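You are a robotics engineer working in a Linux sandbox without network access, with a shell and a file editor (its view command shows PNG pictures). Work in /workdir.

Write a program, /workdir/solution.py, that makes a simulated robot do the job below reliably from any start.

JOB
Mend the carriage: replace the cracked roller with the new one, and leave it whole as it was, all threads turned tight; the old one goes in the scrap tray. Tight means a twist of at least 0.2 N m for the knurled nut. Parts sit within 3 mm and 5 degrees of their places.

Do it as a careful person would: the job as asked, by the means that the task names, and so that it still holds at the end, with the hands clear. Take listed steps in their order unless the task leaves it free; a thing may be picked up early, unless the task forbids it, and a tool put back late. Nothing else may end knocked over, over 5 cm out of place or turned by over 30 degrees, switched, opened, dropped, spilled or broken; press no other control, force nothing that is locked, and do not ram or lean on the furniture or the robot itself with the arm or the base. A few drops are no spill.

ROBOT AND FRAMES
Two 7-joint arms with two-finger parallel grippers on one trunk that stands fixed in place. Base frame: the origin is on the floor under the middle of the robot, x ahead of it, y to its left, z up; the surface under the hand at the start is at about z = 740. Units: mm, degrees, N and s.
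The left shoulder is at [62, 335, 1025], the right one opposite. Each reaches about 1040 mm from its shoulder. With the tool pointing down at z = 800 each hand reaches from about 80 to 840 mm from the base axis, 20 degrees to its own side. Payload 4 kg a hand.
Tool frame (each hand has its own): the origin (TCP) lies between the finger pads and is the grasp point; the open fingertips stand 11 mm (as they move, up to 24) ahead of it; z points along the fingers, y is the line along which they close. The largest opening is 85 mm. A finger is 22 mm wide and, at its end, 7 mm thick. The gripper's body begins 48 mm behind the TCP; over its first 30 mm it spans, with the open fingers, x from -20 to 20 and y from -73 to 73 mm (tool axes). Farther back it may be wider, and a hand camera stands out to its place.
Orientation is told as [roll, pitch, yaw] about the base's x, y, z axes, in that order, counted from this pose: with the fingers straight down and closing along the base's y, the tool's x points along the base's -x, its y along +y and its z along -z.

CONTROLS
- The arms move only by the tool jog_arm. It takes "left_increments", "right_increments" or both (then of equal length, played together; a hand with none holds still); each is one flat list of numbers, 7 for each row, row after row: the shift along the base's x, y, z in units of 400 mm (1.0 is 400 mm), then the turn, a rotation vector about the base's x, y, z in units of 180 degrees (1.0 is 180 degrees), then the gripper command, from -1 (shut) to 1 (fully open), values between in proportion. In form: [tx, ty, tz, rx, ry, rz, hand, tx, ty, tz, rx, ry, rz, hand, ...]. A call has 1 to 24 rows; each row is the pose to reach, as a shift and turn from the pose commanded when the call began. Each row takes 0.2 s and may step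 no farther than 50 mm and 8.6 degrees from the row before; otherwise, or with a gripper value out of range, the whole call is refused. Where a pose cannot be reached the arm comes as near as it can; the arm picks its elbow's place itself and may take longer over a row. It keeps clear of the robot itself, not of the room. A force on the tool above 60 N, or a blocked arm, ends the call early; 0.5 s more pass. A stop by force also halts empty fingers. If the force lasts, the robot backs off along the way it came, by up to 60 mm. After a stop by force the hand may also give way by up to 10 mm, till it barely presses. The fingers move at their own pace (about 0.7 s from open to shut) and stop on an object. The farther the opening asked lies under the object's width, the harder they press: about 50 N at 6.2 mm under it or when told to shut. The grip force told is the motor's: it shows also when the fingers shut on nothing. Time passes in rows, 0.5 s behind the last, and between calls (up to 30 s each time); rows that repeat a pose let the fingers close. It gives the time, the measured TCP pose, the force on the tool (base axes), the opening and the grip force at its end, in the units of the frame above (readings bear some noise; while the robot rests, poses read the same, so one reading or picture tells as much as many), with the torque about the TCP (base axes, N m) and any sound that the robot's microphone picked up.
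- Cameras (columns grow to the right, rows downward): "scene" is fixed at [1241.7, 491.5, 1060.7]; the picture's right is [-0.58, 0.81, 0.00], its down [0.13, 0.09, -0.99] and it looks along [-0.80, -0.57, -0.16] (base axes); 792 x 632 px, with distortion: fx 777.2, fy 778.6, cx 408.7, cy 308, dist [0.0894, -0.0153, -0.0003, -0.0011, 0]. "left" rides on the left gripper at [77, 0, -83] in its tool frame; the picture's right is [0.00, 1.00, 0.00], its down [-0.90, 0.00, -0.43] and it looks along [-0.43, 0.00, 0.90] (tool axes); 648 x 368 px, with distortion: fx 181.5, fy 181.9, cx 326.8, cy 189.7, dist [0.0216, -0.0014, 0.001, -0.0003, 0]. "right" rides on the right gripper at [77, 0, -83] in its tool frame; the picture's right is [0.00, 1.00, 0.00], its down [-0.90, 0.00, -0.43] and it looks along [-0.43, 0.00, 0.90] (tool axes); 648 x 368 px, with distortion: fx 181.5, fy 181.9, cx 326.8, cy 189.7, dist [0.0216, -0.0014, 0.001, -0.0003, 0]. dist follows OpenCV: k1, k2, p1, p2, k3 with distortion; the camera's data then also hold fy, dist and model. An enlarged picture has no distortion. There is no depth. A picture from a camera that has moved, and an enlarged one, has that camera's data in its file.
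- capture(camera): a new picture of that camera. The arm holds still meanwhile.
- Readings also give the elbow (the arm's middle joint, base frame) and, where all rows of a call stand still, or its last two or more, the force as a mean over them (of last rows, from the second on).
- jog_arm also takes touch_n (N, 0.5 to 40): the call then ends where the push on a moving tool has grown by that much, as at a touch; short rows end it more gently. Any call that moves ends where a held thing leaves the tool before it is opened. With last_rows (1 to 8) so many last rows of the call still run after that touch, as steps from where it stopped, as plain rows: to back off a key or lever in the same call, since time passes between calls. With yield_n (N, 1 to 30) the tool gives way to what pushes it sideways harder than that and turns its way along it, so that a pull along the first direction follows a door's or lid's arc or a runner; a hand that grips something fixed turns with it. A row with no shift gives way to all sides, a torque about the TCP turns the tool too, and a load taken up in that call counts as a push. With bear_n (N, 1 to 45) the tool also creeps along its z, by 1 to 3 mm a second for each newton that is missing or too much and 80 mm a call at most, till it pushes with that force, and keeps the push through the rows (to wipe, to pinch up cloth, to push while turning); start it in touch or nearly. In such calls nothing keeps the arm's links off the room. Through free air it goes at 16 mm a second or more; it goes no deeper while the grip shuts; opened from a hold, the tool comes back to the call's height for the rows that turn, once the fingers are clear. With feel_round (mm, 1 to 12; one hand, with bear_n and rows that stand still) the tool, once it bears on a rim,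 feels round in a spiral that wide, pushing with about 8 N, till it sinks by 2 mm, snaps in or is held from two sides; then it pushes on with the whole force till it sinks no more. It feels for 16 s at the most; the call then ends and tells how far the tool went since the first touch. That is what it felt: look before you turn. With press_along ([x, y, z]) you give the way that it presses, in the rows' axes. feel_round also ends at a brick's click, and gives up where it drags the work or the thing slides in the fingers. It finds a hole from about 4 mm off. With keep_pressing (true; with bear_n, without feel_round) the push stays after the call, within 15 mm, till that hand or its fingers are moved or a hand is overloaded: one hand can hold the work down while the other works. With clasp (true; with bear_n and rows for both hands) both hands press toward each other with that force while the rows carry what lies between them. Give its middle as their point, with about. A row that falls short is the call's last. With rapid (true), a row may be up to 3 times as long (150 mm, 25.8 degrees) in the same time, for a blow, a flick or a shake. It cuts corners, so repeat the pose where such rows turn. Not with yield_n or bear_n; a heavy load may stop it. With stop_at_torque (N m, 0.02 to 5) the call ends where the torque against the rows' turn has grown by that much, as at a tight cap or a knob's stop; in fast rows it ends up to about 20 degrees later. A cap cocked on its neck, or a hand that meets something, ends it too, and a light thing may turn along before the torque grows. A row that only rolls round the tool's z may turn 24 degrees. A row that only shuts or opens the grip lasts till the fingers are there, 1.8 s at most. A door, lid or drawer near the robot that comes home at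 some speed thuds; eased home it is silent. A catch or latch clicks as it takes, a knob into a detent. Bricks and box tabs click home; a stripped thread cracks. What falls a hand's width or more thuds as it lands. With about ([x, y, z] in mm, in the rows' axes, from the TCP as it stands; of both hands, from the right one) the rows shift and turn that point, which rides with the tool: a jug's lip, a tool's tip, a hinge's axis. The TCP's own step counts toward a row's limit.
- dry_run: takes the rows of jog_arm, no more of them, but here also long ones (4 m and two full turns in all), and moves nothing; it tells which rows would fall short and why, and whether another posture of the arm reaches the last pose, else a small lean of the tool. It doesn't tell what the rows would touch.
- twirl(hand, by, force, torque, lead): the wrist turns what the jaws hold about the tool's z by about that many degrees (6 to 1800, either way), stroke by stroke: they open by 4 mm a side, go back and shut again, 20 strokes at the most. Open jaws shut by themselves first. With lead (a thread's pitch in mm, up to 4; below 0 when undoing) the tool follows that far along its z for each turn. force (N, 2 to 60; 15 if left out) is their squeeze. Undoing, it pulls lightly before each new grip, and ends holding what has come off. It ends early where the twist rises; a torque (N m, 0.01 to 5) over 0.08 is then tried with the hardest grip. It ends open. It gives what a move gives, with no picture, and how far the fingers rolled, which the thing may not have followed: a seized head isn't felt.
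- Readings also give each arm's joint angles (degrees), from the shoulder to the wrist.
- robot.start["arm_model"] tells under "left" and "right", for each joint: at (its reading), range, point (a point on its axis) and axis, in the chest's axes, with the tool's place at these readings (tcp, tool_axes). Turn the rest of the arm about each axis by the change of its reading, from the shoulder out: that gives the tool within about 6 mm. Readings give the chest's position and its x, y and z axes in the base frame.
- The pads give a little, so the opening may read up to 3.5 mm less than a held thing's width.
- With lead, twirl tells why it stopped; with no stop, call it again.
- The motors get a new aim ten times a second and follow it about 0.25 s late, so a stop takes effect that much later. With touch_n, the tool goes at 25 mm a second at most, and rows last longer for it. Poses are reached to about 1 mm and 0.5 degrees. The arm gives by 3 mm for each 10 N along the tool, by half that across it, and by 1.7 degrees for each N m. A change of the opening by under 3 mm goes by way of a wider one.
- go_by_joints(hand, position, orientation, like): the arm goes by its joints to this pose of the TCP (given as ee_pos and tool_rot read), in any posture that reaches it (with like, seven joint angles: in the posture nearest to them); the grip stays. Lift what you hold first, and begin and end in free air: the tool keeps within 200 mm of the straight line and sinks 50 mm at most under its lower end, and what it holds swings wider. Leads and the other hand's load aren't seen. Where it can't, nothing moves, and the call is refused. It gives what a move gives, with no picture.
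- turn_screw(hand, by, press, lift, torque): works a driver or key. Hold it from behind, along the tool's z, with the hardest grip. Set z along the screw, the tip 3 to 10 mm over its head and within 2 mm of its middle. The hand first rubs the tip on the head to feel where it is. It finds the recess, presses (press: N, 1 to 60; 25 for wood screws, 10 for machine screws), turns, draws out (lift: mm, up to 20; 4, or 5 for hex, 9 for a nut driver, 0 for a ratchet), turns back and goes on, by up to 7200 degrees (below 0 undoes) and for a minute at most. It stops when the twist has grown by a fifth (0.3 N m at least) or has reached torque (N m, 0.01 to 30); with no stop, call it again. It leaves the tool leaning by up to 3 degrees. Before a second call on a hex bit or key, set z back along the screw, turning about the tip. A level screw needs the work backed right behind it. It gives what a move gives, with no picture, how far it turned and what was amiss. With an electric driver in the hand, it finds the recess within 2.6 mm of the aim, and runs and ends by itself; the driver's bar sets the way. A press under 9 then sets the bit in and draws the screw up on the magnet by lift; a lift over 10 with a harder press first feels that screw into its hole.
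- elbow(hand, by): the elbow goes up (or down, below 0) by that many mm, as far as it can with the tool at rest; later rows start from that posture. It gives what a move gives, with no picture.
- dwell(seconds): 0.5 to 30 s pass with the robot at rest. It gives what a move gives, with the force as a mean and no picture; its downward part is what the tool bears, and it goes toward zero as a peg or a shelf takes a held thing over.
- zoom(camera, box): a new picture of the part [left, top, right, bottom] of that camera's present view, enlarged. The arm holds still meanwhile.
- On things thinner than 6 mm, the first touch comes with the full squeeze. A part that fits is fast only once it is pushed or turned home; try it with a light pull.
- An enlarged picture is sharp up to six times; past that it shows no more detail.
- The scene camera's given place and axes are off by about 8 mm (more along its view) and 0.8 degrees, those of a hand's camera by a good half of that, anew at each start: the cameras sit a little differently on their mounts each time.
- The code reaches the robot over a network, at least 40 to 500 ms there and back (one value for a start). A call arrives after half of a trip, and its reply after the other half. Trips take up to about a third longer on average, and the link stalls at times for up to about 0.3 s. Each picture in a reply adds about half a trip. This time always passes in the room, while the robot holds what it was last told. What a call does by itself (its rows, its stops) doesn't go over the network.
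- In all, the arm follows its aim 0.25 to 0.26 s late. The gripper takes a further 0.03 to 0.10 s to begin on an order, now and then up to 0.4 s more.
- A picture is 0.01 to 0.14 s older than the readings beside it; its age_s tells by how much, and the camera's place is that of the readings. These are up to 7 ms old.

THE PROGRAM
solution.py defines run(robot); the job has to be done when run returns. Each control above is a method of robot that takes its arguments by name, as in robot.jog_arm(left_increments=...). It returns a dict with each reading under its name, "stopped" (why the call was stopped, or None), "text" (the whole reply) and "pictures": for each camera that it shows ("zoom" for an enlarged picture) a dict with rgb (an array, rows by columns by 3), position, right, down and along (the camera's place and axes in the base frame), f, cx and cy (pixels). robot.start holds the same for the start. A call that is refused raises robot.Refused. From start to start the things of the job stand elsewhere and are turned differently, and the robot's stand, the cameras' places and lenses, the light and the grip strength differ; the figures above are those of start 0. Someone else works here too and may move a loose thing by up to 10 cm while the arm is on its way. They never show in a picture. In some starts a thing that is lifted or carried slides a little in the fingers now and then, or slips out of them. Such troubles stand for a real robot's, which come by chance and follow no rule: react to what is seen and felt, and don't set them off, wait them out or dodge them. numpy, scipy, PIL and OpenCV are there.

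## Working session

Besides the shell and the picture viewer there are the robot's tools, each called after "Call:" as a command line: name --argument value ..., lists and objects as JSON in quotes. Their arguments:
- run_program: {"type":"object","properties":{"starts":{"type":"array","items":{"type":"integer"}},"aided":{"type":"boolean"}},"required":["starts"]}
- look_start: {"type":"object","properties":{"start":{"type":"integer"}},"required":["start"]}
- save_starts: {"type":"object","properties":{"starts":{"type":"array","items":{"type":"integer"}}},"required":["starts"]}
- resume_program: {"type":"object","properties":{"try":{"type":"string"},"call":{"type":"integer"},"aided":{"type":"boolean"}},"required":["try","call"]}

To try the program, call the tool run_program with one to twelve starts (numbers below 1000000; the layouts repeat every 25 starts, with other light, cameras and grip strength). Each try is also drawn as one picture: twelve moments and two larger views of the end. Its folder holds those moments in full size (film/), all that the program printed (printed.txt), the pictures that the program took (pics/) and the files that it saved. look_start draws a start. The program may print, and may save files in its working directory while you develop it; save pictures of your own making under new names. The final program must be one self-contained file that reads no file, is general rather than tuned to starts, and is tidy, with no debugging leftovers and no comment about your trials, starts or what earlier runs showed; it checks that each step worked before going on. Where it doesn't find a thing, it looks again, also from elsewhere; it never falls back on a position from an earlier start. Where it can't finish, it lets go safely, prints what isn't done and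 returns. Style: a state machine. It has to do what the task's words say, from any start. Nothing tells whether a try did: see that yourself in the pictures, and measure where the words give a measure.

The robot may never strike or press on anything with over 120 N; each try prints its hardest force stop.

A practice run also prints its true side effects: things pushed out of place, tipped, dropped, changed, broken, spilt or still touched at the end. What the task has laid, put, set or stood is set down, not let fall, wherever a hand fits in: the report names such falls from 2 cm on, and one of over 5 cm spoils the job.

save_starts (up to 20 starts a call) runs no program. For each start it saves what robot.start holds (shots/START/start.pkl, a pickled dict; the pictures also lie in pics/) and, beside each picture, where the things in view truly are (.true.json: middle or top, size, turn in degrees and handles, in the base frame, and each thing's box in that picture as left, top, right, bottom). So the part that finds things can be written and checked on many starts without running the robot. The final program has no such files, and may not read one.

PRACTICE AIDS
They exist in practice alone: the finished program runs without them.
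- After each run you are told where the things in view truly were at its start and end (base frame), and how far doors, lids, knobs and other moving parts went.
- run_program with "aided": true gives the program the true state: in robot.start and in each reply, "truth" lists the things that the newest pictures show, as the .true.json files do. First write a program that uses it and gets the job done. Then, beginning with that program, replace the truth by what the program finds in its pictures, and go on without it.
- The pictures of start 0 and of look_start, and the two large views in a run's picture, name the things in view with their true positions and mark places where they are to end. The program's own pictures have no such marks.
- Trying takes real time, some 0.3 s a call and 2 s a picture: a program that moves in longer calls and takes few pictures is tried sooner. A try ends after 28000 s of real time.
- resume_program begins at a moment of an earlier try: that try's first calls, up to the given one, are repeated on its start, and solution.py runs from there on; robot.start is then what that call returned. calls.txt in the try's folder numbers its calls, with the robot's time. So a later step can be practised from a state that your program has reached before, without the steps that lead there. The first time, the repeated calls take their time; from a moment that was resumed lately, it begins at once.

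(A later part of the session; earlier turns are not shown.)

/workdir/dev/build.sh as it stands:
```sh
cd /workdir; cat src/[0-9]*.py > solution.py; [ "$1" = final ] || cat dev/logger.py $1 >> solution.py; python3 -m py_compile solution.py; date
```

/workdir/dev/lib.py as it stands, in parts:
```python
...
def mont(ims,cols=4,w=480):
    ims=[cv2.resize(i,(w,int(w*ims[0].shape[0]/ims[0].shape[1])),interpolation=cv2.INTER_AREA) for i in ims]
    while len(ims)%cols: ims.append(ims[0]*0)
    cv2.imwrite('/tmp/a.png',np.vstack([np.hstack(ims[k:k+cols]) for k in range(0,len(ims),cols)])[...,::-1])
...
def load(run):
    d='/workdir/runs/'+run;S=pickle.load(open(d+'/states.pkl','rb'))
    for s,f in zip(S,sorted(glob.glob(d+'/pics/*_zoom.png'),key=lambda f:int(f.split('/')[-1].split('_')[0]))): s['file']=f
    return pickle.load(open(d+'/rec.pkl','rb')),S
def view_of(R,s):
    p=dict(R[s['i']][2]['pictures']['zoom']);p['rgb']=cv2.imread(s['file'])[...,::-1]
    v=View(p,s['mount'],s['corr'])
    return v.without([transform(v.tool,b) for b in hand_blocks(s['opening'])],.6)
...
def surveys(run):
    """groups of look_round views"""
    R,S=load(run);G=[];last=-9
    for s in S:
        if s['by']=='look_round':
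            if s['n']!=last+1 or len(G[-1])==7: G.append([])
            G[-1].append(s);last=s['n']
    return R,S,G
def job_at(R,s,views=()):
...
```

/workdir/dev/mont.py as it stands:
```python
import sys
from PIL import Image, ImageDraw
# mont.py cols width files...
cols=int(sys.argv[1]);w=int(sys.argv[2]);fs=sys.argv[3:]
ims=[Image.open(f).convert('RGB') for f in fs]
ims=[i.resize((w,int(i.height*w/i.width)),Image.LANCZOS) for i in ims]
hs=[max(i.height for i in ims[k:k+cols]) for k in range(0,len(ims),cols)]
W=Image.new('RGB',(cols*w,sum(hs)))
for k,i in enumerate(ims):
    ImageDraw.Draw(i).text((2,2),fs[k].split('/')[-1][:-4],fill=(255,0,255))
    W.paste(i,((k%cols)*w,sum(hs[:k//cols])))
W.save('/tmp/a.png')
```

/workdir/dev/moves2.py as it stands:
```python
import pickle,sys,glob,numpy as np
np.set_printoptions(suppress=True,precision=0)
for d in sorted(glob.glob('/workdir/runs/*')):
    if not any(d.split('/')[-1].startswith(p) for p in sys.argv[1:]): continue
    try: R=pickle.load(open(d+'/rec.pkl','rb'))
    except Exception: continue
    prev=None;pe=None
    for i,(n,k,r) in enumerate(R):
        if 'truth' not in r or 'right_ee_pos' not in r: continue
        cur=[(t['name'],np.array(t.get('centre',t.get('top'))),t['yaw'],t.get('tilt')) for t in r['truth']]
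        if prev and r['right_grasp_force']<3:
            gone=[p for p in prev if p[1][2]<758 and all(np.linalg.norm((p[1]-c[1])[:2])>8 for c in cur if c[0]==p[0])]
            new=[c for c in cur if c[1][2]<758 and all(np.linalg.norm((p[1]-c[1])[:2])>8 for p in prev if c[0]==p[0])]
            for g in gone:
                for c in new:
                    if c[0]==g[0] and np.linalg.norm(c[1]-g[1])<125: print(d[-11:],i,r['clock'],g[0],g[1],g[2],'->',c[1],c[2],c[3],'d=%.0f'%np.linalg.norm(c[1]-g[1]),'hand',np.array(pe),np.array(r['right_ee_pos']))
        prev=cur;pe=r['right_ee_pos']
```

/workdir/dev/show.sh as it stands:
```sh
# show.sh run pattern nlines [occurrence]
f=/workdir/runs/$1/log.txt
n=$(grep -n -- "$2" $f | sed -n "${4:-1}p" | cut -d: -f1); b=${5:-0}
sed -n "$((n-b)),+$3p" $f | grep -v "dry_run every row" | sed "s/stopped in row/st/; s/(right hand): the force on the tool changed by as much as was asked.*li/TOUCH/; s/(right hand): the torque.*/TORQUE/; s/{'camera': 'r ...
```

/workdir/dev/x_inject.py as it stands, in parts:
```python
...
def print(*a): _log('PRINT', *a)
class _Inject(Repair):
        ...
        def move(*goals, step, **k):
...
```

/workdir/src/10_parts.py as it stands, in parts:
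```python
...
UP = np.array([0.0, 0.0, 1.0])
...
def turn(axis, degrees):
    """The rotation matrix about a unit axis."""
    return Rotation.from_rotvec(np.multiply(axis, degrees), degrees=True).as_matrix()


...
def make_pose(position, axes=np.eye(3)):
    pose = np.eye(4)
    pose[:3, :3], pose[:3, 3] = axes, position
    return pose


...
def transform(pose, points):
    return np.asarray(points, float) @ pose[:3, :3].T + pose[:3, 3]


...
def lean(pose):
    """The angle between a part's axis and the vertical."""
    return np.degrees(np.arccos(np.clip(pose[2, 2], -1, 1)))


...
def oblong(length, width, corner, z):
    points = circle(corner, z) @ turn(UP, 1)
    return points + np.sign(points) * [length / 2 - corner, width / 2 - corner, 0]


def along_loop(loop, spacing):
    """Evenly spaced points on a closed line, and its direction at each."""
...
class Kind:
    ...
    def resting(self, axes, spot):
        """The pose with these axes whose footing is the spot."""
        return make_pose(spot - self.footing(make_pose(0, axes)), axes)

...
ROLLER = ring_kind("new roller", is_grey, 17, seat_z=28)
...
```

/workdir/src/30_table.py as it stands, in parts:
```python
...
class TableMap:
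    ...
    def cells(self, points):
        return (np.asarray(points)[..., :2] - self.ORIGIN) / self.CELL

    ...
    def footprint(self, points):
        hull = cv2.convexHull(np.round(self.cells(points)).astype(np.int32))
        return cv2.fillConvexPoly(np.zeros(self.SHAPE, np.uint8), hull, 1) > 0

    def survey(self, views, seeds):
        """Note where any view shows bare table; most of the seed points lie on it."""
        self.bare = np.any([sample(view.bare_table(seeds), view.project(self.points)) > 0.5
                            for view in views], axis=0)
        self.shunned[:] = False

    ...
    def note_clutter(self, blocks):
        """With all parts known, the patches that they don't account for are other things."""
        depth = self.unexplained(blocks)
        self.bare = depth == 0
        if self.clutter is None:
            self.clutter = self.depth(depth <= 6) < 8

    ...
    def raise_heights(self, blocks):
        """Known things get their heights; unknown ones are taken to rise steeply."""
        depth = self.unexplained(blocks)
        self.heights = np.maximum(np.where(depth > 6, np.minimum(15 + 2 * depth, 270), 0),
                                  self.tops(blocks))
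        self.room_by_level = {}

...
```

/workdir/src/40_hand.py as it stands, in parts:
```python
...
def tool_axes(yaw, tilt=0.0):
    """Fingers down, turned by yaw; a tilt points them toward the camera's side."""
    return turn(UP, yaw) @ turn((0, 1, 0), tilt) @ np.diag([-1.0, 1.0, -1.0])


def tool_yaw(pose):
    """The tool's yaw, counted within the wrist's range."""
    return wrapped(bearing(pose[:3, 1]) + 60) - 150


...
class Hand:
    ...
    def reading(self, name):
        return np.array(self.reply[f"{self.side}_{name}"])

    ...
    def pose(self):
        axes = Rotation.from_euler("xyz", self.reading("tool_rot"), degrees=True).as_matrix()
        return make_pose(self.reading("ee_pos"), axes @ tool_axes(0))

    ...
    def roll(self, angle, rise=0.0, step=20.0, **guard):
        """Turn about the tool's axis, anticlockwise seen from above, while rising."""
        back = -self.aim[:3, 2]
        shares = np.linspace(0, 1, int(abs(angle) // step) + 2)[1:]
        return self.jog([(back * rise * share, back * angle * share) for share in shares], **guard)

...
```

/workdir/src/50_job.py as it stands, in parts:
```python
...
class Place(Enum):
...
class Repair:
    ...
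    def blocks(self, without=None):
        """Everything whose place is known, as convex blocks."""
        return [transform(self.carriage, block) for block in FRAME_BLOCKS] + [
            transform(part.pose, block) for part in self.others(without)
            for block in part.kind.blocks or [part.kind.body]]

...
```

```bash
cd /workdir && for s in 7 9 11; do sh dev/show.sh 013_start$s "has left the fingers" 7 1 1 | cut -c1-150; echo; done; python3 dev/mont.py 3 600 runs/013_start5/pics/000_scene.png runs/013_start8/pics/000_scene.png runs/013_start10/pics/000_scene.png runs/013_start5/pics/000_right.png runs/013_start8/pics/000_right.png runs/013_start10/pics/000_right.png; python3 - <<'EOF'
import pickle,numpy as np
np.set_printoptions(suppress=True,precision=0,linewidth=200)
for s in range(12):
    R=pickle.load(open(f'runs/013_start{s}/rec.pkl','rb'))
    E=np.array([r['right_elbow'] for _,_,r in R if 'right_elbow' in r]);L=np.array([r['left_elbow'] for _,_,r in R if 'left_elbow' in r])
    print(s,'start',E[0],np.array(R[0][2]['right_ee_pos']),'y pct',np.percentile(E[:,1],[0,5,50,95,100]),'left',L[0],L[-1],np.array(R[0][2]['left_ee_pos']))
EOF
```

```text
 #975 {'touch_n': 25} t 1721.0 [485. -257.1 781.9] [0.1 0. -30. ] F [0.1 0.6 -1.1] w 16.0 0.1 HELD [0.8 0.4 0.4] tilt 0 
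PRINT lift: the thread cap has left the fingers
STATE recover thread cap HAND SEAT
 #976 t 1722.2 [484.4 -257. 781.4] [0.1 0.1 -30. ] F [0.4 -0.3 0.3] w 16.0 24.7 HELD [1. 0.1 -0.1] tilt 0 
 #977 {'touch_n': 25} t 1725.2 [484.1 -257.8 828.4] [0.1 0.1 -30. ] F [0.9 -0.3 -0.5] w 16.0 24.8 HELD [0.7 0.1 -0.1] tilt 0 
STATE choose thread cap HAND SEAT
STATE offer thread cap HAND SEAT

 #626 {'touch_n': 25} t 1196.3 [731.8 -266. 781.3] [-0.1 -0.2 -0.6] F [0.9 0.8 -0.2] w 13.5 0.0 HELD [0.2 -0.9 14.4] tilt 0 
PRINT lift: the belt clamp has left the fingers
STATE recover belt clamp HAND SEAT
 #627 t 1197.3 [731.6 -266. 781. ] [-0.1 -0.2 -0.6] F [0.6 -0.1 0.4] w 15.0 0.1 HELD [-0. -0.9 14.1] tilt 0 ['st 2 (right hand): the held thing left t
PRINT recover: st 2 (right hand): the held thing left the tool; the commanded pose is now the measured one
STATE recover belt clamp HAND SEAT
 #628 t 1198.5 [731.6 -266. 781. ] [-0.1 -0.2 -0.6] F [-0.8 -0.1 0.6] w 15.0 0.0 HELD [-0. -0.9 14.1] tilt 0 
 #629 t 1199.6 [731.6 -266. 781. ] [-0.1 -0.2 -0.6] F [-0.3 0.3 0.3] w 33.5 0.2 

 #743 {'touch_n': 25} t 1363.0 [668.7 -79.4 834.3] [0. 0.1 -129.8] F [-0.4 0.6 -0.1] w 33.4 0.3 HELD [0.4 0.6 -0.5] tilt 1 
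PRINT lift: the cracked roller has left the fingers
STATE recover cracked roller HAND TRAY
 #744 t 1364.3 [668.6 -79.5 833.5] [0. 0. -129.8] F [0. 0.5 -0.5] w 33.4 43.4 HELD [-0.1 -0.1 -0.3] tilt 1 
 #745 {'touch_n': 25} t 1367.3 [667.9 -78.9 878.2] [0. 0. -129.8] F [-0.7 0.1 -0.2] w 33.4 43.3 HELD [0.7 0.1 -0.6] tilt 1 
STATE choose cracked roller HAND TRAY
STATE scrap cracked roller HAND TRAY

0 start [ 196. -444. 1406.] [ 466. -281. 1098.] y pct [-452. -376. -278.  -56.  -33.] left [ 218.  273. 1411.] [  90.  447. 1428.] [ 454.   74. 1064.]
1 start [ 165. -444. 1417.] [ 447. -309. 1072.] y pct [-496. -369. -248.  -81.  -66.] left [ 163.  325. 1432.] [  87.  458. 1423.] [ 431.  160. 1140.]
2 start [ 173. -346. 1431.] [ 429. -165. 1110.] y pct [-433. -334. -230.  -51.  -22.] left [ 172.  352. 1429.] [  90.  458. 1425.] [ 425.  176. 1060.]
3 start [ 159. -362. 1434.] [ 420. -187. 1126.] y pct [-445. -378. -292.  -80.  -57.] left [ 182.  356. 1429.] [  87.  459. 1425.] [ 430.  162. 1104.]
4 start [ 236. -475. 1380.] [ 472. -269. 1058.] y pct [-491. -393. -271.  -48.  -32.] left [ 223.  303. 1410.] [  90.  458. 1425.] [ 450.   93. 1044.]
5 start [ 246. -383. 1394.] [ 504. -203. 1036.] y pct [-445. -370. -230.  -60.  -21.] left [ 134.  334. 1437.] [  90.  451. 1427.] [ 417.  193. 1129.]
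6 start [ 207. -261. 1414.] [ 489. -393. 1061.] y pct [-425. -388. -271.  -92.  -70.] left [ 208.  280. 1417.] [  89.  458. 1425.] [ 451.   90. 1130.]
7 start [ 213. -500. 1376.] [ 454. -299. 1085.] y pct [-506. -408. -279.  -66.   32.] left [ 210.  283. 1417.] [  86.  450. 1424.] [ 452.   84. 1078.]
8 start [ 164. -386. 1430.] [ 415. -199. 1112.] y pct [-440. -396. -254.  -67.  -21.] left [ 203.  312. 1420.] [  89.  452. 1427.] [ 444.  119. 1073.]
9 start [ 158. -420. 1424.] [ 403. -222. 1093.] y pct [-491. -359. -270.  -78.   39.] left [ 212.  286. 1416.] [  93.  459. 1426.] [ 451.   88. 1078.]
10 start [ 238. -253. 1398.] [ 508. -414. 1085.] y pct [-498. -461. -264.  -48.  -26.] left [ 122.  272. 1434.] [  94.  452. 1428.] [ 369.   73. 1143.]
11 start [ 200. -447. 1407.] [ 467. -279. 1084.] y pct [-449. -367. -275.  -40.   28.] left [ 203.  293. 1420.] [  89.  458. 1421.] [ 449.   99. 1091.]
```

View /tmp/a.png

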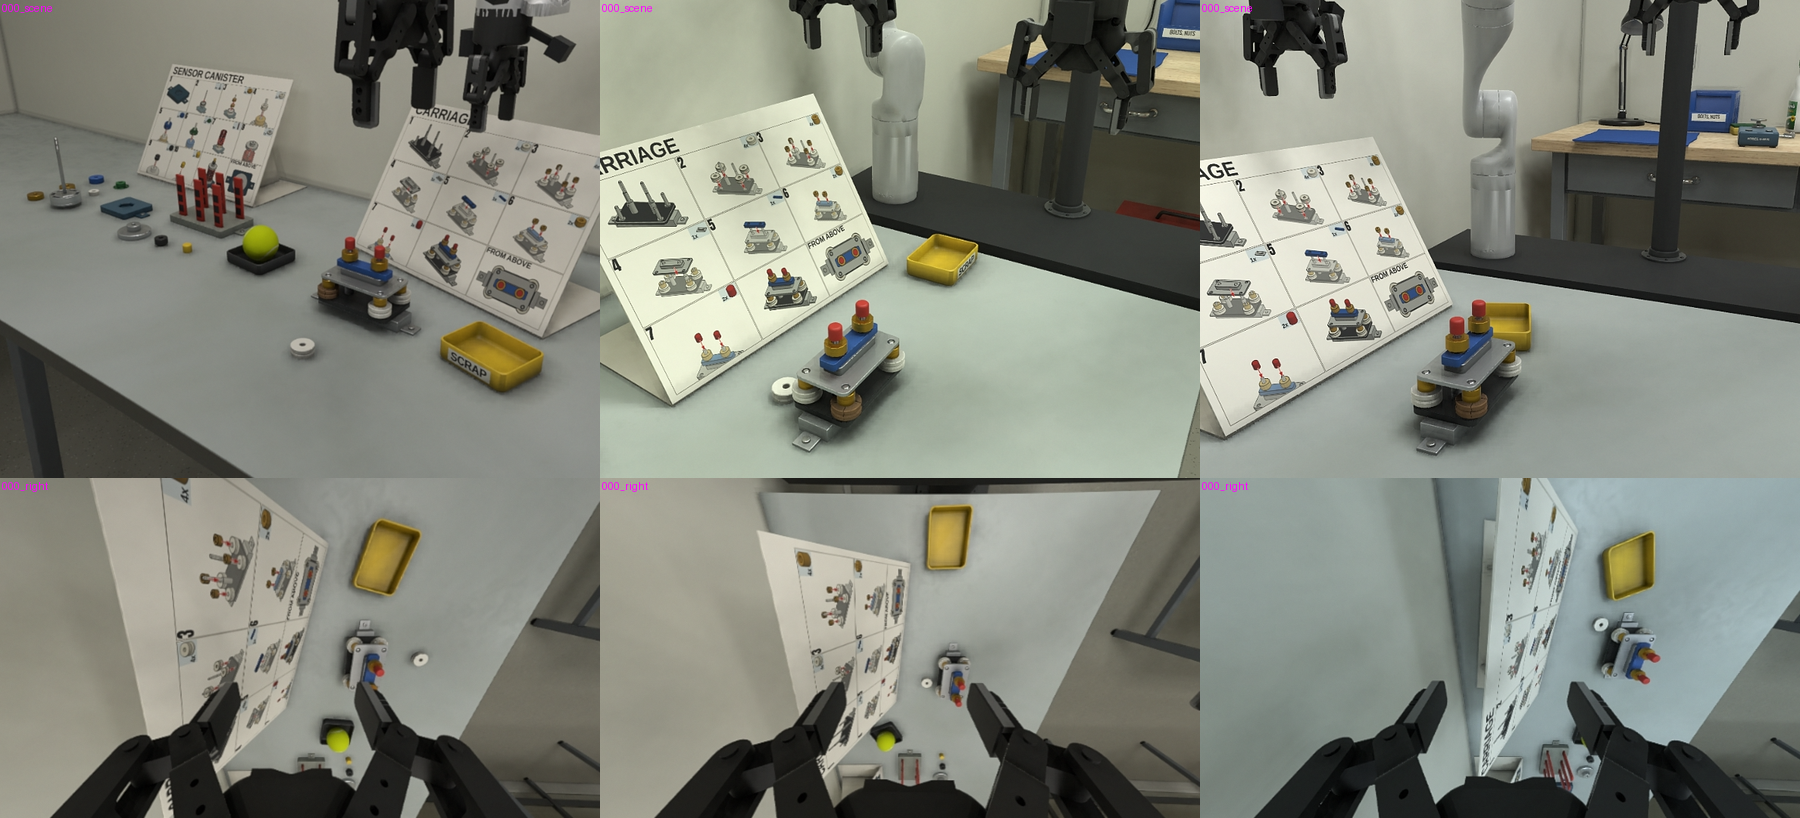

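```bash
cd /workdir && cat > dev/elbow.py <<'EOF'
exec(open('/workdir/dev/lib.py').read())
np.set_printoptions(precision=0)
def data(run):
    R=pickle.load(open(f'/workdir/runs/{run}/rec.pkl','rb'));m=R[0][2]['arm_model']['right'];P=np.array(m['point']);L=np.linalg.norm(P[5]-m['tcp']);sh=P[1]+R[0][2]['chest position'];out=[]
    for i,(n,k,r) in enumerate(R):
        if 'right_elbow' not in r: continue
        A=Rotation.from_euler('xyz',r['right_tool_rot'],degrees=True).as_matrix()@tool_axes(0);w=np.array(r['right_ee_pos'])-L*A[:,2]
        a=(w-sh)/np.linalg.norm(w-sh);u=UP-a*a[2];u/=np.linalg.norm(u);v=np.cross(u,a);e=np.array(r['right_elbow'])-sh
        out.append(dict(i=i,n=n,rows=len(k.get('right_increments',[]))//7,p=np.array(r['right_ee_pos']),yaw=tool_yaw(make_pose(0,A)),w=w,sw=np.degrees(np.arctan2(e@v,e@u)),e=np.array(r['right_elbow']),q=np.array(r['right_joint angles']),T=make_pose(r['right_ee_pos'],A),k=k,r=r))
    return out,m,sh
if __name__=='__main__':
    D,m,sh=data(sys.argv[1]);prev=None
    for d in D:
        if int(sys.argv[2])<=d['i']<=int(sys.argv[3]) and (prev is None or abs(d['sw']-prev['sw'])>1.5): print(d['i'],d['rows'],d['w'],'yaw %.0f sw %.0f ey %.0f'%(d['yaw'],d['sw'],d['e'][1]),d['q'])
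        prev=d
EOF
python3 dev/elbow.py 013_start8 0 130
```

```text
0 0 [ 414. -199. 1421.] yaw 0 sw -21 ey -386 [-25.  17. -62.  83.  15.  88. 144.]
3 15 [ 430.  -30. 1359.] yaw -90 sw -19 ey -278 [ 18.  27. -35.  75.  15.  82.  38.]
5 10 [ 640. -211. 1360.] yaw -90 sw -24 ey -329 [  1.  44. -29.  44.  20.  95.  69.]
7 8 [ 580.  -20. 1359.] yaw -90 sw -26 ey -226 [ 21.  47. -30.  39.  22.  98.  50.]
9 8 [ 623.  -54. 1299.] yaw -100 sw -24 ey -237 [ 17.  50. -27.  42.  21.  90.  45.]
11 15 [ 623.  -54. 1219.] yaw -10 sw -37 ey -274 [ 11.  56. -42.  53.  35.  81. 126.]
13 15 [ 625.  -54. 1219.] yaw -100 sw -23 ey -244 [ 16.  53. -25.  53.  20.  78.  43.]
15 15 [ 520.  -74. 1201.] yaw -170 sw -4 ey -221 [ 26.  38.  -4.  83.  14.  42. -28.]
17 20 [ 624.  -54. 1219.] yaw -280 sw 12 ey -158 [  33.   50.   17.   54.  -13.   77. -119.]
19 15 [ 624.  -54. 1219.] yaw -190 sw -3 ey -195 [ 25.  50.  -2.  54.   2.  76. -37.]
22 18 [ 249. -156. 1224.] yaw -300 sw 2 ey -304 [  60.    4.   19.  131.   -2.   45. -160.]
28 14 [ 309.  -53. 1225.] yaw -120 sw -5 ey -252 [ 38.  19. -13. 111.   6.  50.   6.]
31 14 [ 229.  -72. 1225.] yaw -30 sw -10 ey -294 [ 26.  14. -36. 121.  11.  48.  81.]
34 14 [ 604.  -96. 1224.] yaw -30 sw -20 ey -274 [ 12.  47. -25.  64.  19.  73. 115.]
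37 14 [ 688.  -76. 1224.] yaw -120 sw -6 ey -205 [20. 60. -6. 33.  5. 88. 36.]
40 14 [ 707. -158. 1224.] yaw -210 sw 6 ey -230 [ 17.  58.   8.  37.  -7.  86. -42.]
43 14 [ 624. -180. 1224.] yaw -300 sw 20 ey -192 [  29.   45.   29.   68.  -21.   72. -121.]
46 8 [ 592.  -55. 1225.] yaw -280 sw 17 ey -143 [  38.   46.   24.   63.  -18.   74. -116.]
60 14 [ 648.  -56. 1225.] yaw -280 sw 18 ey -149 [  34.   54.   25.   47.  -20.   82. -116.]
61 7 [ 647.  -55. 1200.] yaw -280 sw 20 ey -141 [  34.   55.   24.   49.  -20.   79. -115.]
74 20 [ 594.  -56. 1203.] yaw -220 sw 7 ey -170 [ 32.  47.  11.  64.  -8.  70. -62.]
78 5 [ 591.  -55. 1159.] yaw -300 sw 56 ey -29 [  55.   62.   66.   69.  -55.   80. -115.]
81 16 [ 593.  -56. 1160.] yaw 0 sw -52 ey -317 [  3.  62. -59.  66.  51.  77. 123.]
83 16 [ 592.  -56. 1160.] yaw -300 sw 53 ey -34 [  54.   61.   64.   69.  -54.   79. -115.]
86 16 [ 593.  -56. 1161.] yaw 0 sw -57 ey -323 [  2.  65. -66.  66.  57.  80. 121.]
88 16 [ 592.  -56. 1160.] yaw -300 sw 55 ey -32 [  54.   62.   66.   69.  -54.   80. -115.]
91 16 [ 592.  -56. 1162.] yaw 0 sw -52 ey -319 [  3.  62. -60.  66.  52.  77. 123.]
93 16 [ 591.  -56. 1161.] yaw -300 sw 52 ey -37 [  54.   60.   62.   69.  -52.   78. -116.]
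94 1 [ 591.  -56. 1161.] yaw -300 sw 50 ey -41 [  54.   60.   62.   69.  -52.   78. -116.]
96 16 [ 591.  -56. 1163.] yaw -0 sw -50 ey -313 [  4.  61. -57.  66.  50.  76. 124.]
98 16 [ 591.  -56. 1162.] yaw -300 sw 60 ey -21 [  56.   64.   71.   69.  -59.   83. -113.]
101 16 [ 593.  -56. 1164.] yaw -0 sw -61 ey -330 [  2.  66. -68.  66.  58.  82. 120.]
103 16 [ 591.  -56. 1163.] yaw -300 sw 48 ey -47 [  53.   59.   59.   69.  -48.   77. -118.]
106 16 [ 593.  -56. 1165.] yaw 0 sw -48 ey -311 [  4.  60. -56.  66.  48.  76. 125.]
108 16 [ 592.  -56. 1164.] yaw -300 sw 52 ey -38 [  54.   60.   62.   69.  -51.   79. -117.]
111 16 [ 592.  -56. 1166.] yaw 0 sw -51 ey -318 [  4.  61. -58.  66.  50.  77. 124.]
116 16 [ 592.  -56. 1166.] yaw -300 sw 58 ey -27 [  55.   62.   69.   69.  -56.   82. -114.]
119 16 [ 593.  -57. 1167.] yaw 0 sw -54 ey -319 [  3.  63. -62.  66.  53.  79. 123.]
125 13 [ 530.  -18. 1137.] yaw 0 sw -51 ey -296 [  6.  61. -60.  77.  53.  72. 111.]
```

```bash
cd /workdir && cat > dev/x_elbow.py <<'EOF'


class _E(Repair):
    def run(self):
        hand = self.hand
        def tell(tag):
            w = transform(hand.pose, hand.wrist); a = (w - hand.shoulder) / np.linalg.norm(w - hand.shoulder); u = UP - a * a[2]; u /= np.linalg.norm(u); e = hand.reading('elbow') - hand.shoulder
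            _b.print(tag, 't', hand.reply['clock'], 'sw %.0f' % np.degrees(np.arctan2(e @ np.cross(u, a), e @ u)), hand.pose[:3, 3], 'yaw %.1f' % tool_yaw(hand.pose), 'j7', hand.reading('joint angles')[6])
        def up(by):
            try:
                hand.reply = hand.robot.elbow(hand='right', by=by); tell(f'up{by}'); _b.print('   ', [l[:150] for l in hand.reply['text'].split('\n') if not l.startswith(('left', 'right_', 'chest', 'clock', 'right joints'))])
            except hand.robot.Refused as e: _b.print('refused', e)
        idle = self.idle_hand; idle.move(make_pose(idle.shoulder + [340, 85, 95], idle.aim[:3, :3]))
        hand.move(make_pose((592, -56, 920), tool_axes(0))); tell('at')
        up(150); up(150)
        for step in (20, 12.6):
            hand.roll(-300, step=step); tell(step); hand.roll(300, step=step); tell(step)
        hand.roll(-240, step=10.1); tell(10); hand.roll(240, step=10.1); tell(10)
        hand.move(make_pose((592, -56, 920), tool_axes(-300))); tell('slow'); hand.roll(300); tell('fast'); up(400); up(150)
_CLS[0] = _E
EOF
sh dev/build.sh dev/x_elbow.py
```

```text
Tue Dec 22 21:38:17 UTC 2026
```

Call:
run_program --starts '[8]' --aided true

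```text
start 8: the program ran to its end; ended at 61 s after 15 calls; force stops 0; side effects: none; picture: runs/014_start8/film.png
truly, at the start (base frame, mm): roller middle [656.0, -126.0, 747.0], turned 43.0 degrees; brass collar middle [668.0, -30.0, 789.0], turned 180.0 degrees; roller middle [572.0, -30.0, 775.0], turned -180.0 degrees; brass collar middle [572.0, -30.0, 789.0], turned 180.0 degrees; roller middle [668.0, -84.0, 775.0], turned -180.0 degrees; brass collar middle [668.0, -84.0, 789.0], turned 180.0 degrees; roller middle [572.0, -84.0, 775.0], turned -180.0 degrees; brass collar middle [572.0, -84.0, 789.0], turned 180.0 degrees; carriage cover middle [620.0, -57.0, 804.0], turned -180.0 degrees; belt clamp middle [620.0, -57.0, 817.0], turned -180.0 degrees; knurled nut middle [647.0, -57.0, 830.0], turned -180.0 degrees; thread cap middle [647.0, -57.0, 852.0], turned -180.0 degrees; knurled nut middle [593.0, -57.0, 830.0], turned 180.0 degrees; thread cap middle [593.0, -57.0, 852.0], turned -180.0 degrees; cracked roller middle [668.0, -30.0, 775.0], turned -180.0 degrees; scrap tray top [277.0, -108.0, 744.0], turned -178.0 degrees
truly, at the end (base frame, mm): roller middle [656.0, -126.0, 747.0], turned 43.0 degrees; brass collar middle [668.0, -30.0, 789.0], turned 180.0 degrees; roller middle [572.0, -30.0, 775.0], turned -180.0 degrees; brass collar middle [572.0, -30.0, 789.0], turned 180.0 degrees; roller middle [668.0, -84.0, 775.0], turned -180.0 degrees; brass collar middle [668.0, -84.0, 789.0], turned 180.0 degrees; roller middle [572.0, -84.0, 775.0], turned -180.0 degrees; carriage cover middle [620.0, -57.0, 804.0], turned -180.0 degrees; belt clamp middle [620.0, -57.0, 817.0], turned -180.0 degrees;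 knurled nut middle [647.0, -57.0, 830.0], turned -180.0 degrees; thread cap middle [647.0, -57.0, 852.0], turned -180.0 degrees; knurled nut middle [593.0, -57.0, 830.0], turned 180.0 degrees; thread cap middle [593.0, -57.0, 852.0], turned -180.0 degrees; cracked roller middle [668.0, -30.0, 775.0], turned -180.0 degrees; scrap tray top [277.0, -108.0, 744.0], turned -178.0 degrees; leaflet middle [521.0, -301.0, 873.0], turned 175.0 degrees
at t 6.0 sw -39 [592.  -55.6 919.9] yaw 0.0 j7 132.0
up150 t 8.2 sw -10 [592.  -55.9 920.1] yaw 0.0 j7 147.9
    ['right hand out of reach, approached as far as the arm can: row 1']
up150 t 9.3 sw -11 [592.  -55.9 919.9] yaw 0.0 j7 147.9
    ['right hand out of reach, approached as far as the arm can: row 1']
20 t 14.8 sw 61 [592.  -56.3 920.2] yaw -300.1 j7 -116.0
20 t 20.0 sw -56 [591.9 -56.2 920.3] yaw -0.1 j7 123.8
12.6 t 25.6 sw 4 [591.7 -56.  920.1] yaw -300.1 j7 -144.0
12.6 t 31.2 sw -48 [591.9 -56.8 919.7] yaw 0.0 j7 127.1
10 t 36.8 sw -7 [592.  -56.4 919.8] yaw -240.3 j7 -90.5
10 t 42.3 sw -49 [591.8 -57.  920.7] yaw -0.0 j7 127.0
slow t 51.5 sw 5 [591.5 -55.6 920. ] yaw -300.2 j7 -144.0
fast t 57.1 sw -53 [591.7 -56.4 919.8] yaw -0.1 j7 125.2
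up400 t 59.5 sw -17 [591.8 -56.1 919.7] yaw 0.2 j7 143.5
    ['right hand out of reach, approached as far as the arm can: row 1']
up150 t 60.9 sw -8 [591.7 -56.2 919.7] yaw 0.2 j7 148.6
    ['right hand out of reach, approached as far as the arm can: row 1']
```

```bash
cd /workdir
python3 dev/moves2.py 013 | cut -c1-170; cat > dev/t2.py <<'EOF'
exec(open('/workdir/dev/lib.py').read())
import re
def job_before(run,pattern,occ=0):
    R,S,G=surveys(run);L=open(f'/workdir/runs/{run}/log.txt').read().split('\n');n=[i for i,l in enumerate(L) if pattern in l][occ]
    call=int([re.match(r'  #(\d+)',l) for l in L[:n] if l.startswith('  #')][-1][1])
    g=[g for g in G if g[-1]['i']<=call][-1];s=[s for s in S if s['i']>call];s=s[0] if s else S[-1]
    j=job_at(R,s,[view_of(R,dict(x,corr=s['corr'])) for x in g]);seeds=transform(j.carriage, along_loop(oblong(290, 180, 70, 0), 6)[0])
    s0=[s for s in S if s['by']=='measure_held'][0];j0=job_at(R,s0);j0.table.survey([view_of(R,dict(x,corr=s['corr'])) for x in G[0]],seeds);j0.table.note_clutter(j0.blocks());j.table.clutter=j0.table.clutter
    j.table.survey(j.views,seeds);return j
CASES=[('013_start6','cannot get at the cracked'),('013_start8','cannot get at the cover'),('013_start8','cannot get at the knurled'),('013_start9','cannot get at the brass'),('013_start9','cannot get at the belt'),('013_start11','cannot get at the thread'),('013_start11','cannot get at the brass'),('013_start8','new roller is not in view')]
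if __name__=='__main__':
  ims=[]
  for run,pat in CASES:
    j=job_before(run,pat);p=j.part
    if 'not in view' in pat: p.pose=ROLLER.resting(turn((1,0,0),90),np.array([370,-132,740.]))
    p.place=Place.TABLE if lean(p.pose)<10 else Place.ASTRAY
    j.table.note_clutter(j.blocks());j.table.raise_heights(j.blocks(without=p))
    im=np.dstack([(255-np.sqrt(j.table.heights)*15).clip(0,255).astype('u1')]*3);im[j.table.clutter,2]=255;im[j.table.footprint(p.body),1]=0
    c=j.table.cells(j.carriage[:3,3]).astype(int);ims.append(im[c[1]-90:c[1]+90,c[0]-150:c[0]+120][::-1])
  mont(ims,3,540)
EOF
python3 dev/t2.py
```

```text
/013_start0 126 281.3 scrap tray [432.  37. 744.] -86.0 -> [424.  74. 744.] -69.0 None d=38 hand [ 593. -106.  892.] [527. -95. 864.]
/013_start1 407 838.8 belt clamp [652. -10. 745.] -180.0 -> [651.  13. 745.] 174.0 0 d=23 hand [549.  96. 898.] [658. -90. 898.]
013_start10 393 779.4 cracked roller [2300. -509.   18.] -174.0 -> [2369. -496.    7.] 10.0 180 d=71 hand [ 545. -117.  902.] [ 545. -116. 1051.]
013_start11 797 1463.2 roller [526. -22. 747.] 158.0 -> [591. -20. 747.] 153.0 0 d=65 hand [474.   8. 915.] [527. -21. 810.]
/013_start2 570 1084.6 knurled nut [ 522. -127.  748.] 68.0 -> [ 476. -205.  748.] 71.0 0 d=91 hand [468. -94. 914.] [ 522. -127.  811.]
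/013_start3 68 128.4 thread cap [568. -66. 748.] 94.0 -> [567. -53. 748.] 94.0 91 d=13 hand [576. -59. 846.] [576. -59. 846.]
/013_start4 70 146.3 thread cap [534. -30. 748.] 134.0 -> [546. -42. 748.] 9.0 91 d=17 hand [486.  -3. 808.] [486.  -3. 808.]
/013_start6 264 602.1 belt clamp [673. -40. 745.] -161.0 -> [680. -27. 745.] -179.0 0 d=15 hand [ 670. -156.  889.] [647. -82. 900.]
/013_start7 362 669.5 brass collar [619. -32. 755.] -59.0 -> [594.  -1. 750.] 163.0 90 d=40 hand [ 669. -130.  845.] [ 669. -130.  845.]
/013_start8 359 730.0 roller [ 375. -142.  757.] 162.0 -> [ 370. -132.  757.] 176.0 90 d=11 hand [663. -62. 900.] [663. -62. 900.]
```

View /tmp/a.png

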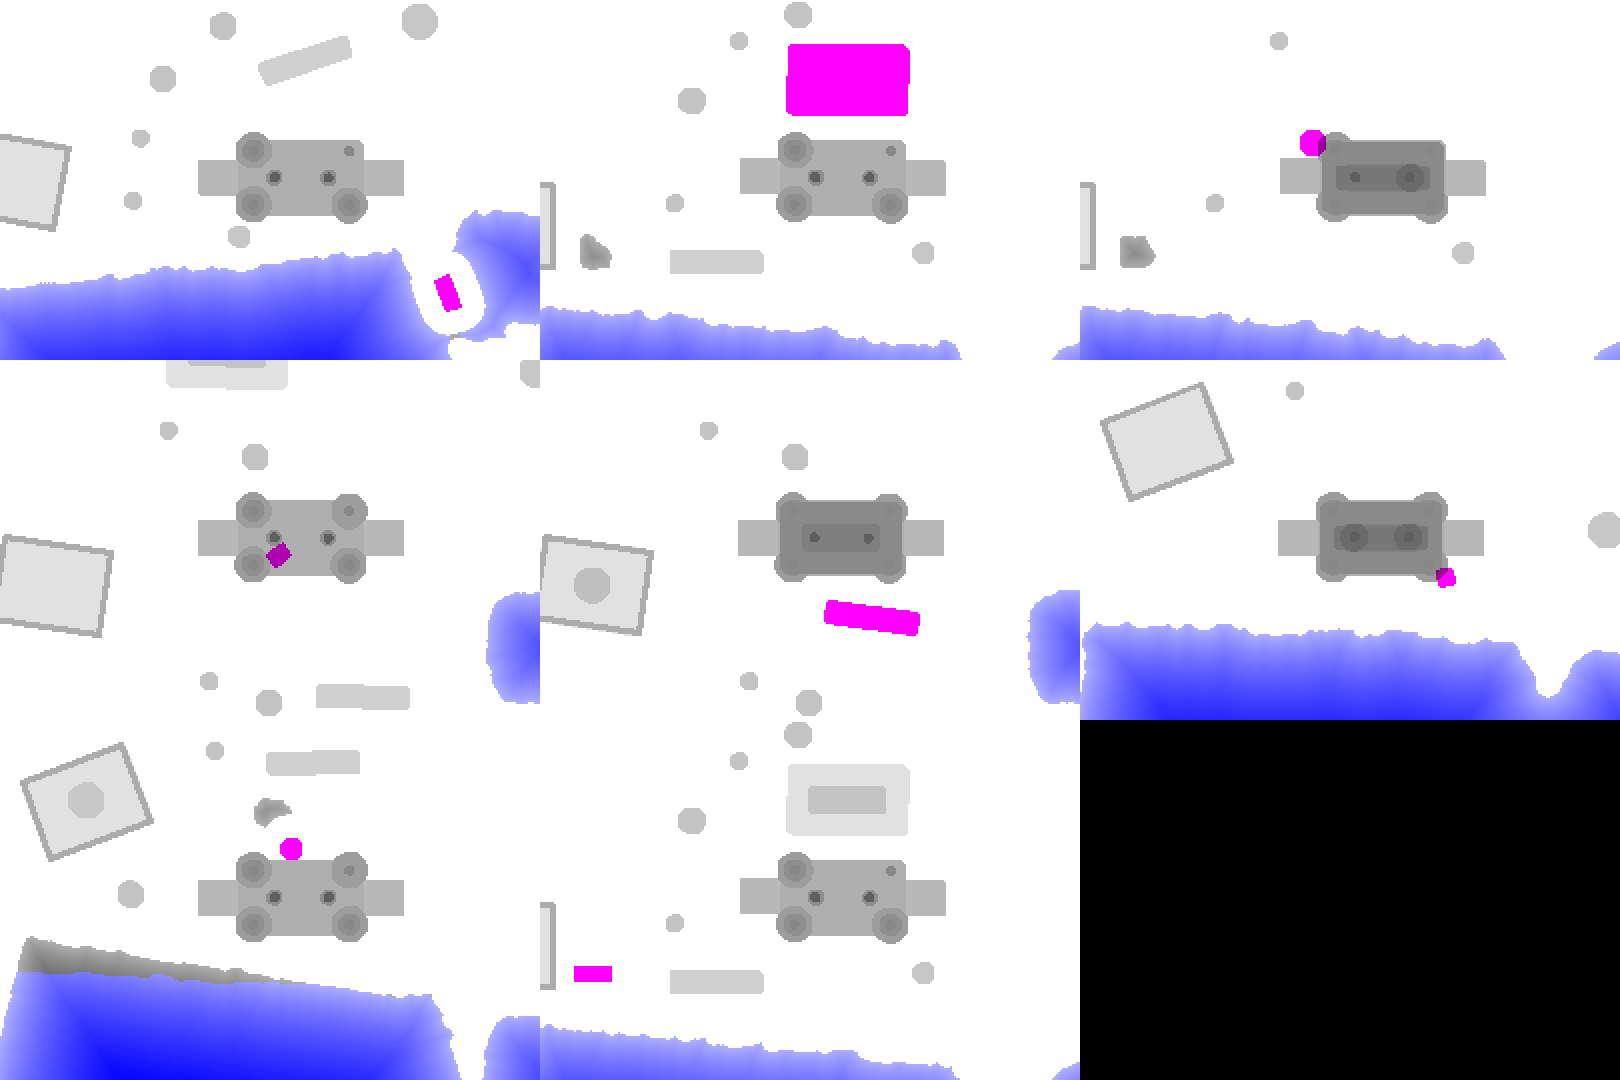

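```bash
cd /workdir && grep -n "^DROP\|^LAND" runs/013_start0/log.txt | head -4; python3 - <<'EOF'
exec(open('/workdir/dev/lib.py').read())
R,S,G=surveys('013_start11');last=None
for i,(n,k,r) in enumerate(R):
    for t in r.get('truth',[]):
        if t['name']=='leaflet' and (t['centre'],t['yaw'])!=last: last=(t['centre'],t['yaw']);print(i,last,t.get('size'),r.get('right_ee_pos'),r.get('right_tool_rot'))
print([g[0]['i'] for g in G])
mont([view_of(R,G[k][2]).rgb for k in (0,5,-14,-1)],2,600)
EOF
```

```text
166:DROP knurled nut TABLE from [-94.1  11.8 133. ]
189:LAND knurled nut [-171.1   35.9    8. ] tilt 0
288:DROP belt clamp TABLE from [  6.1  18.9 132.6]
311:LAND belt clamp [-0.1 -0.1 77. ] tilt 0
[4, 60, 125, 155, 185, 215, 302, 491, 573, 711, 804, 852, 882, 912, 942, 972, 1002, 1032, 1062, 1092, 1122, 1152, 1182]
```

View /tmp/a.png

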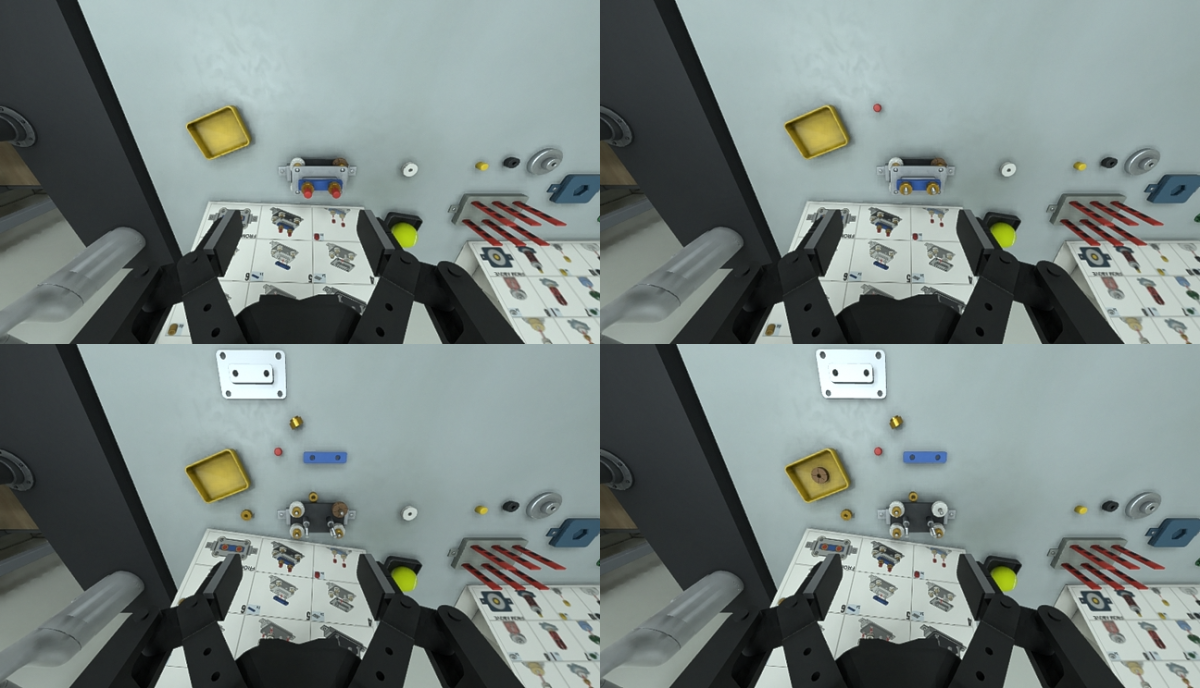

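```bash
cd /workdir && python3 - <<'EOF'
exec(open('/workdir/dev/lib.py').read())
R,S,G=surveys('013_start11')
ref=view_of(R,G[0][2]).rgb.astype(int)
h,w=ref.shape[:2]
for g in G[:11]:
    d=np.abs(view_of(R,g[2]).rgb.astype(int)-ref)[int(.56*h):int(.72*h),int(.3*w):int(.55*w)].mean();print(g[0]['i'],round(d,1),end='; ')
EOF
echo; awk '/#(2[3-9][0-9]|30[0-2]) /' runs/013_start11/log.txt | grep -v "zoom\|dry_run" | sed 's/  */ /g; s/jog_a //' | cut -c1-200
```

```text
4 0.0; 60 11.6; 125 11.9; 155 18.4; 185 10.1; 215 13.7; 302 13.1; 491 33.3; 573 33.1; 711 34.0; 804 33.9; 
 #232 t 414.7 [ 736.5 -177.9 915. ] [ -1.2 1.3 149.8] F [ 1. 0.5 -0.2] w 85.0 0.0 
 #235 t 418.4 [714.3 -96. 915.5] [ 1.5 1.5 -120. ] F [ 0. -0.2 0.3] w 85.0 0.1 
 #238 t 422.2 [ 632.9 -118.4 913.8] [ 0.1 -0.2 -29.9] F [-0.1 -0.6 -1. ] w 85.0 0.0 
 #240 t 432.8 [ 633.2 -117.9 913.7] [ 0.1 -0.1 -30. ] F [ 0. 0.6 -1. ] w 85.0 0.2 
 #241 t 433.6 [ 633.2 -117.9 913.7] [ 0.1 -0.1 -30. ] F [ 0.3 -0.1 0.5] w 85.0 0.1 
 #242 t 434.9 [ 633.2 -117.9 913.7] [ 0.1 -0.1 -30. ] F [-0.3 0.4 0.6] w 85.0 0.1 
 #244 t 437.5 [ 594.5 -106.6 892.7] [ 0. -0.2 -19.8] F [-0.8 -0.3 -0.5] w 38.2 0.1 
 #245 {'touch_n': 10} t 439.5 [ 593.3 -105.6 868.3] [ 0. -0.2 -19.9] F [-0.8 -0.5 0.6] w 38.2 0.1 
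 #246 t 440.5 [ 593.9 -106.6 868.4] [ 0. -0.2 -19.9] F [ 0.6 0.2 -0.1] w 38.2 0.0 
 #247 {'touch_n': 6} t 442.2 [ 594.3 -107.5 848.6] [ 0. -0.2 -19.9] F [ 0.2 -0.3 0.4] w 38.2 0.2 
 #248 t 443.0 [ 594.3 -107.4 848.7] [ 0. -0.2 -19.9] F [ 0.3 0.2 -0.4] w 35.0 0.1 
 #249 t 447.8 [ 593.9 -107.4 848.2] [-0.1 -0.2 59.8] F [-0.5 -0.2 -0.6] w 35.0 0.0 
 #250 t 448.6 [ 593.6 -107.1 848.1] [ 0. -0.1 60.1] F [-0.7 0. -0.2] w 35.0 0.0 
 #251 t 450.2 [ 592.9 -106.8 848.3] [ 0.1 -0.2 60.1] F [-2.3 3. 0.8] w 25.1 44.0 
 #252 t 455.0 [ 593.2 -106.8 849.4] [ 0. -0.1 0.5] F [-6.3 0. 0.3] w 25.1 43.4 
 #253 t 456.9 [ 593.4 -106.8 849.5] [ 0. -0.2 0.6] F [ 0. 0.9 -0.3] w 34.7 0.0 
 #254 t 462.6 [ 593.8 -107.8 849.6] [ 0.1 -0.1 60.2] F [ 0.6 0.2 -0.5] w 34.7 0.1 
 #255 t 464.1 [ 593. -106.7 849.4] [ 0. -0.1 60.2] F [-0.5 -0.5 -0.4] w 34.7 0.0 
 #256 t 465.9 [ 593. -106.8 849.5] [ 0.1 -0.1 60.2] F [-0.2 -0.8 1.1] w 25.5 43.9 
 #257 t 470.8 [ 593.3 -106.8 850.6] [ 0. -0.1 0.2] F [-1.4 1.1 -1.9] w 25.5 43.3 
 #258 t 471.8 [ 593.4 -106.8 850.8] [ 0. -0.1 0. ] F [-0.8 0.6 -0.5] w 34.5 0.0 
 #259 t 476.8 [ 593.8 -106.9 850.6] [-0.2 -0.1 59.8] F [ 0.7 0. -0.6] w 34.5 0.0 
 #260 t 477.6 [ 593.7 -106.9 850.5] [-0.2 -0.1 60.1] F [ 0. -1. -0.1] w 34.5 0.1 
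 #261 t 479.3 [ 593.1 -106.5 850.8] [-0.2 -0.1 60.2] F [-1.9 2.7 0.4] w 25.5 43.8 
 #262 t 484.3 [ 593.4 -106.9 851.7] [ 0. -0.3 0.1] F [-2.5 0.8 -1.4] w 25.5 43.6 
 #263 t 485.3 [ 593.5 -106.9 851.9] [ 0. -0.3 0. ] F [ 0.5 -0.8 0.1] w 35.0 0.1 
 #264 t 490.3 [ 594.1 -106.2 851.6] [ 0.1 0.1 59.9] F [-0.3 0.9 0.4] w 35.0 0.0 
 #265 t 491.1 [ 594.2 -106.6 851.6] [ 0.1 0.1 60. ] F [ 0.5 -0.5 -0.2] w 35.0 0.1 
 #266 t 492.6 [ 593.7 -106.5 851.8] [ 0.3 0.1 60. ] F [-1.4 1.2 -1.2] w 25.8 43.6 
 #267 t 497.5 [ 593.7 -106.8 852.7] [ 0.1 -0.2 0.1] F [-3.8 -0.6 1.1] w 25.8 43.3 
 #268 t 498.6 [ 594.1 -107.1 851.8] [ 0.1 -0.2 0.1] F [ 0.5 -0.4 -0.1] w 34.8 0.0 
 #269 t 503.5 [ 593.1 -107.1 852.6] [ 0. -0.1 59.7] F [0.3 0.6 1.3] w 34.8 0.0 
 #270 t 504.3 [ 593.1 -107.1 852.7] [ 0.1 -0.1 60. ] F [-0.3 1. -0.5] w 34.8 0.2 
 #271 t 506.0 [ 592.9 -106.9 852.7] [ 0.1 -0.1 60.1] F [-3.4 -1.3 2.4] w 25.7 43.9 
 #272 t 511.0 [ 592.9 -106.8 853.9] [ 0. -0.2 0.4] F [-3.3 0.4 0.8] w 25.7 43.8 
 #273 t 512.0 [ 593.6 -106.7 852.8] [ 0. -0.2 -0.1] F [-0.1 -0.3 -1.1] w 34.8 0.0 
 #274 t 517.1 [ 593.9 -106.7 853.2] [ 0. -0.2 60. ] F [ 0.3 -0.4 0.8] w 34.8 0.0 
 #275 t 517.9 [ 594. -107. 853.1] [ 0. -0.1 60.2] F [ 0.3 0.3 -0.9] w 34.8 0.1 
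 #276 t 519.4 [ 593.2 -106.6 853.3] [ 0.2 -0.2 60.2] F [-2.5 0.9 0.5] w 25.5 43.4 
 #277 t 524.4 [ 593.4 -106.7 854.4] [0. 0. 0.4] F [-3.4 -0.9 -0.9] w 25.5 43.6 
 #278 t 526.2 [ 593.5 -106.7 854.6] [ 0. -0.1 0.7] F [ 0.6 0.1 -0.3] w 35.3 0.1 
 #279 t 531.4 [ 593.5 -106.5 854.7] [ 0.1 0.2 59.8] F [ 0.7 -0.8 -0.7] w 35.3 0.0 
 #280 t 532.2 [ 593.5 -106.9 854.6] [ 0.1 0.2 59.9] F [-0.9 -1.3 0.4] w 35.3 0.1 
 #281 t 533.9 [ 593.1 -106.7 854.8] [ 0.1 -0.1 59.9] F [-0.1 0.3 -0.2] w 25.5 43.3 
 #282 t 538.9 [ 593. -106.8 856. ] [0. 0. 0.3] F [-4.7 -0.9 0.3] w 25.5 43.0 
 #283 t 539.7 [ 593.1 -106.8 856. ] [0.1 0. 0.3] F [-2.8 -0.9 0.5] w 25.5 43.7 
 #285 {'touch_n': 7} t 541.7 [ 593.1 -106.8 856. ] [0.1 0. 0.4] F [-2.2 -0.3 -2.8] w 25.5 44.1 HELD [ 0.6 -0.2 -0.7] tilt 0 ["stopped in row 4 (right hand): the force on the tool changed by as much as
 #286 t 543.2 [ 593.3 -106.7 856.4] [0.1 0. 0.4] F [ 0. 0.4 -0.9] w 34.8 0.0 
 #287 t 548.1 [ 593.6 -106.4 855.9] [-0.1 0.1 59.7] F [ 0.3 -0.2 -0.7] w 34.8 0.0 
 #288 t 549.0 [ 593.6 -106.7 855.9] [ 0. 0.1 59.9] F [-0.4 -0.5 0.1] w 34.8 0.0 
 #289 t 550.5 [ 593.2 -106.4 856.1] [ 0.1 0. 60. ] F [-1.7 2.1 0.3] w 25.6 43.8 
 #290 t 555.4 [ 593.9 -106.7 857.2] [0. 0.3 0.2] F [-2.5 0.2 -0.2] w 25.6 43.4 
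 #291 t 556.2 [ 593.8 -106.7 856.7] [-0.1 0.2 -0.1] F [-2.6 -0.7 -1.4] w 25.6 43.4 
 #293 {'touch_n': 7} t 558.0 [ 593.2 -107.2 864.1] [-0.1 0.1 -0.1] F [ 0. -0.5 -1. ] w 25.6 43.6 HELD [ 0.4 0.2 -0.6] tilt 0 
 #294 {'touch_n': 25} t 559.9 [ 594. -106.8 893. ] [-0.1 0.1 -0.1] F [-0.4 -0.1 -0.3] w 25.6 43.5 HELD [ 0.2 -0.2 -0.7] tilt 0 
 #296 t 562.8 [ 527.2 -117.7 882. ] [-0.1 0. -0.1] F [ 0.6 0.6 -0.5] w 35.7 0.1 HELD [ 14.4 -0.1 113.3] tilt 170 ['heard: thud']
 #297 t 564.0 [ 527.3 -117.8 882.5] [-0.1 -0.1 -0.1] F [ 0.2 -0.5 -0.6] w 35.7 0.1 HELD [ 14.8 0. 113.8] tilt 170 
 #298 t 565.4 [ 527.3 -117.8 882.5] [-0.1 0. -0.1] F [0.7 0.6 0.2] w 37.4 0.0 
 #299 t 567.2 [ 526.3 -118.9 900.9] [-0.1 -0.1 -0.1] F [ 0. 0.1 -0.7] w 37.4 0.1 
 #300 t 569.0 [ 526.1 -118.1 1050.6] [ 0. -0.1 -0.1] F [ 0.2 -1. 0.4] w 37.4 0.1 
 #301 t 572.7 [ 431.1 -30. 1051.4] [ -0.1 -0.2 -90.1] F [-0.4 -0.4 -0.4] w 85.1 0.0 
```

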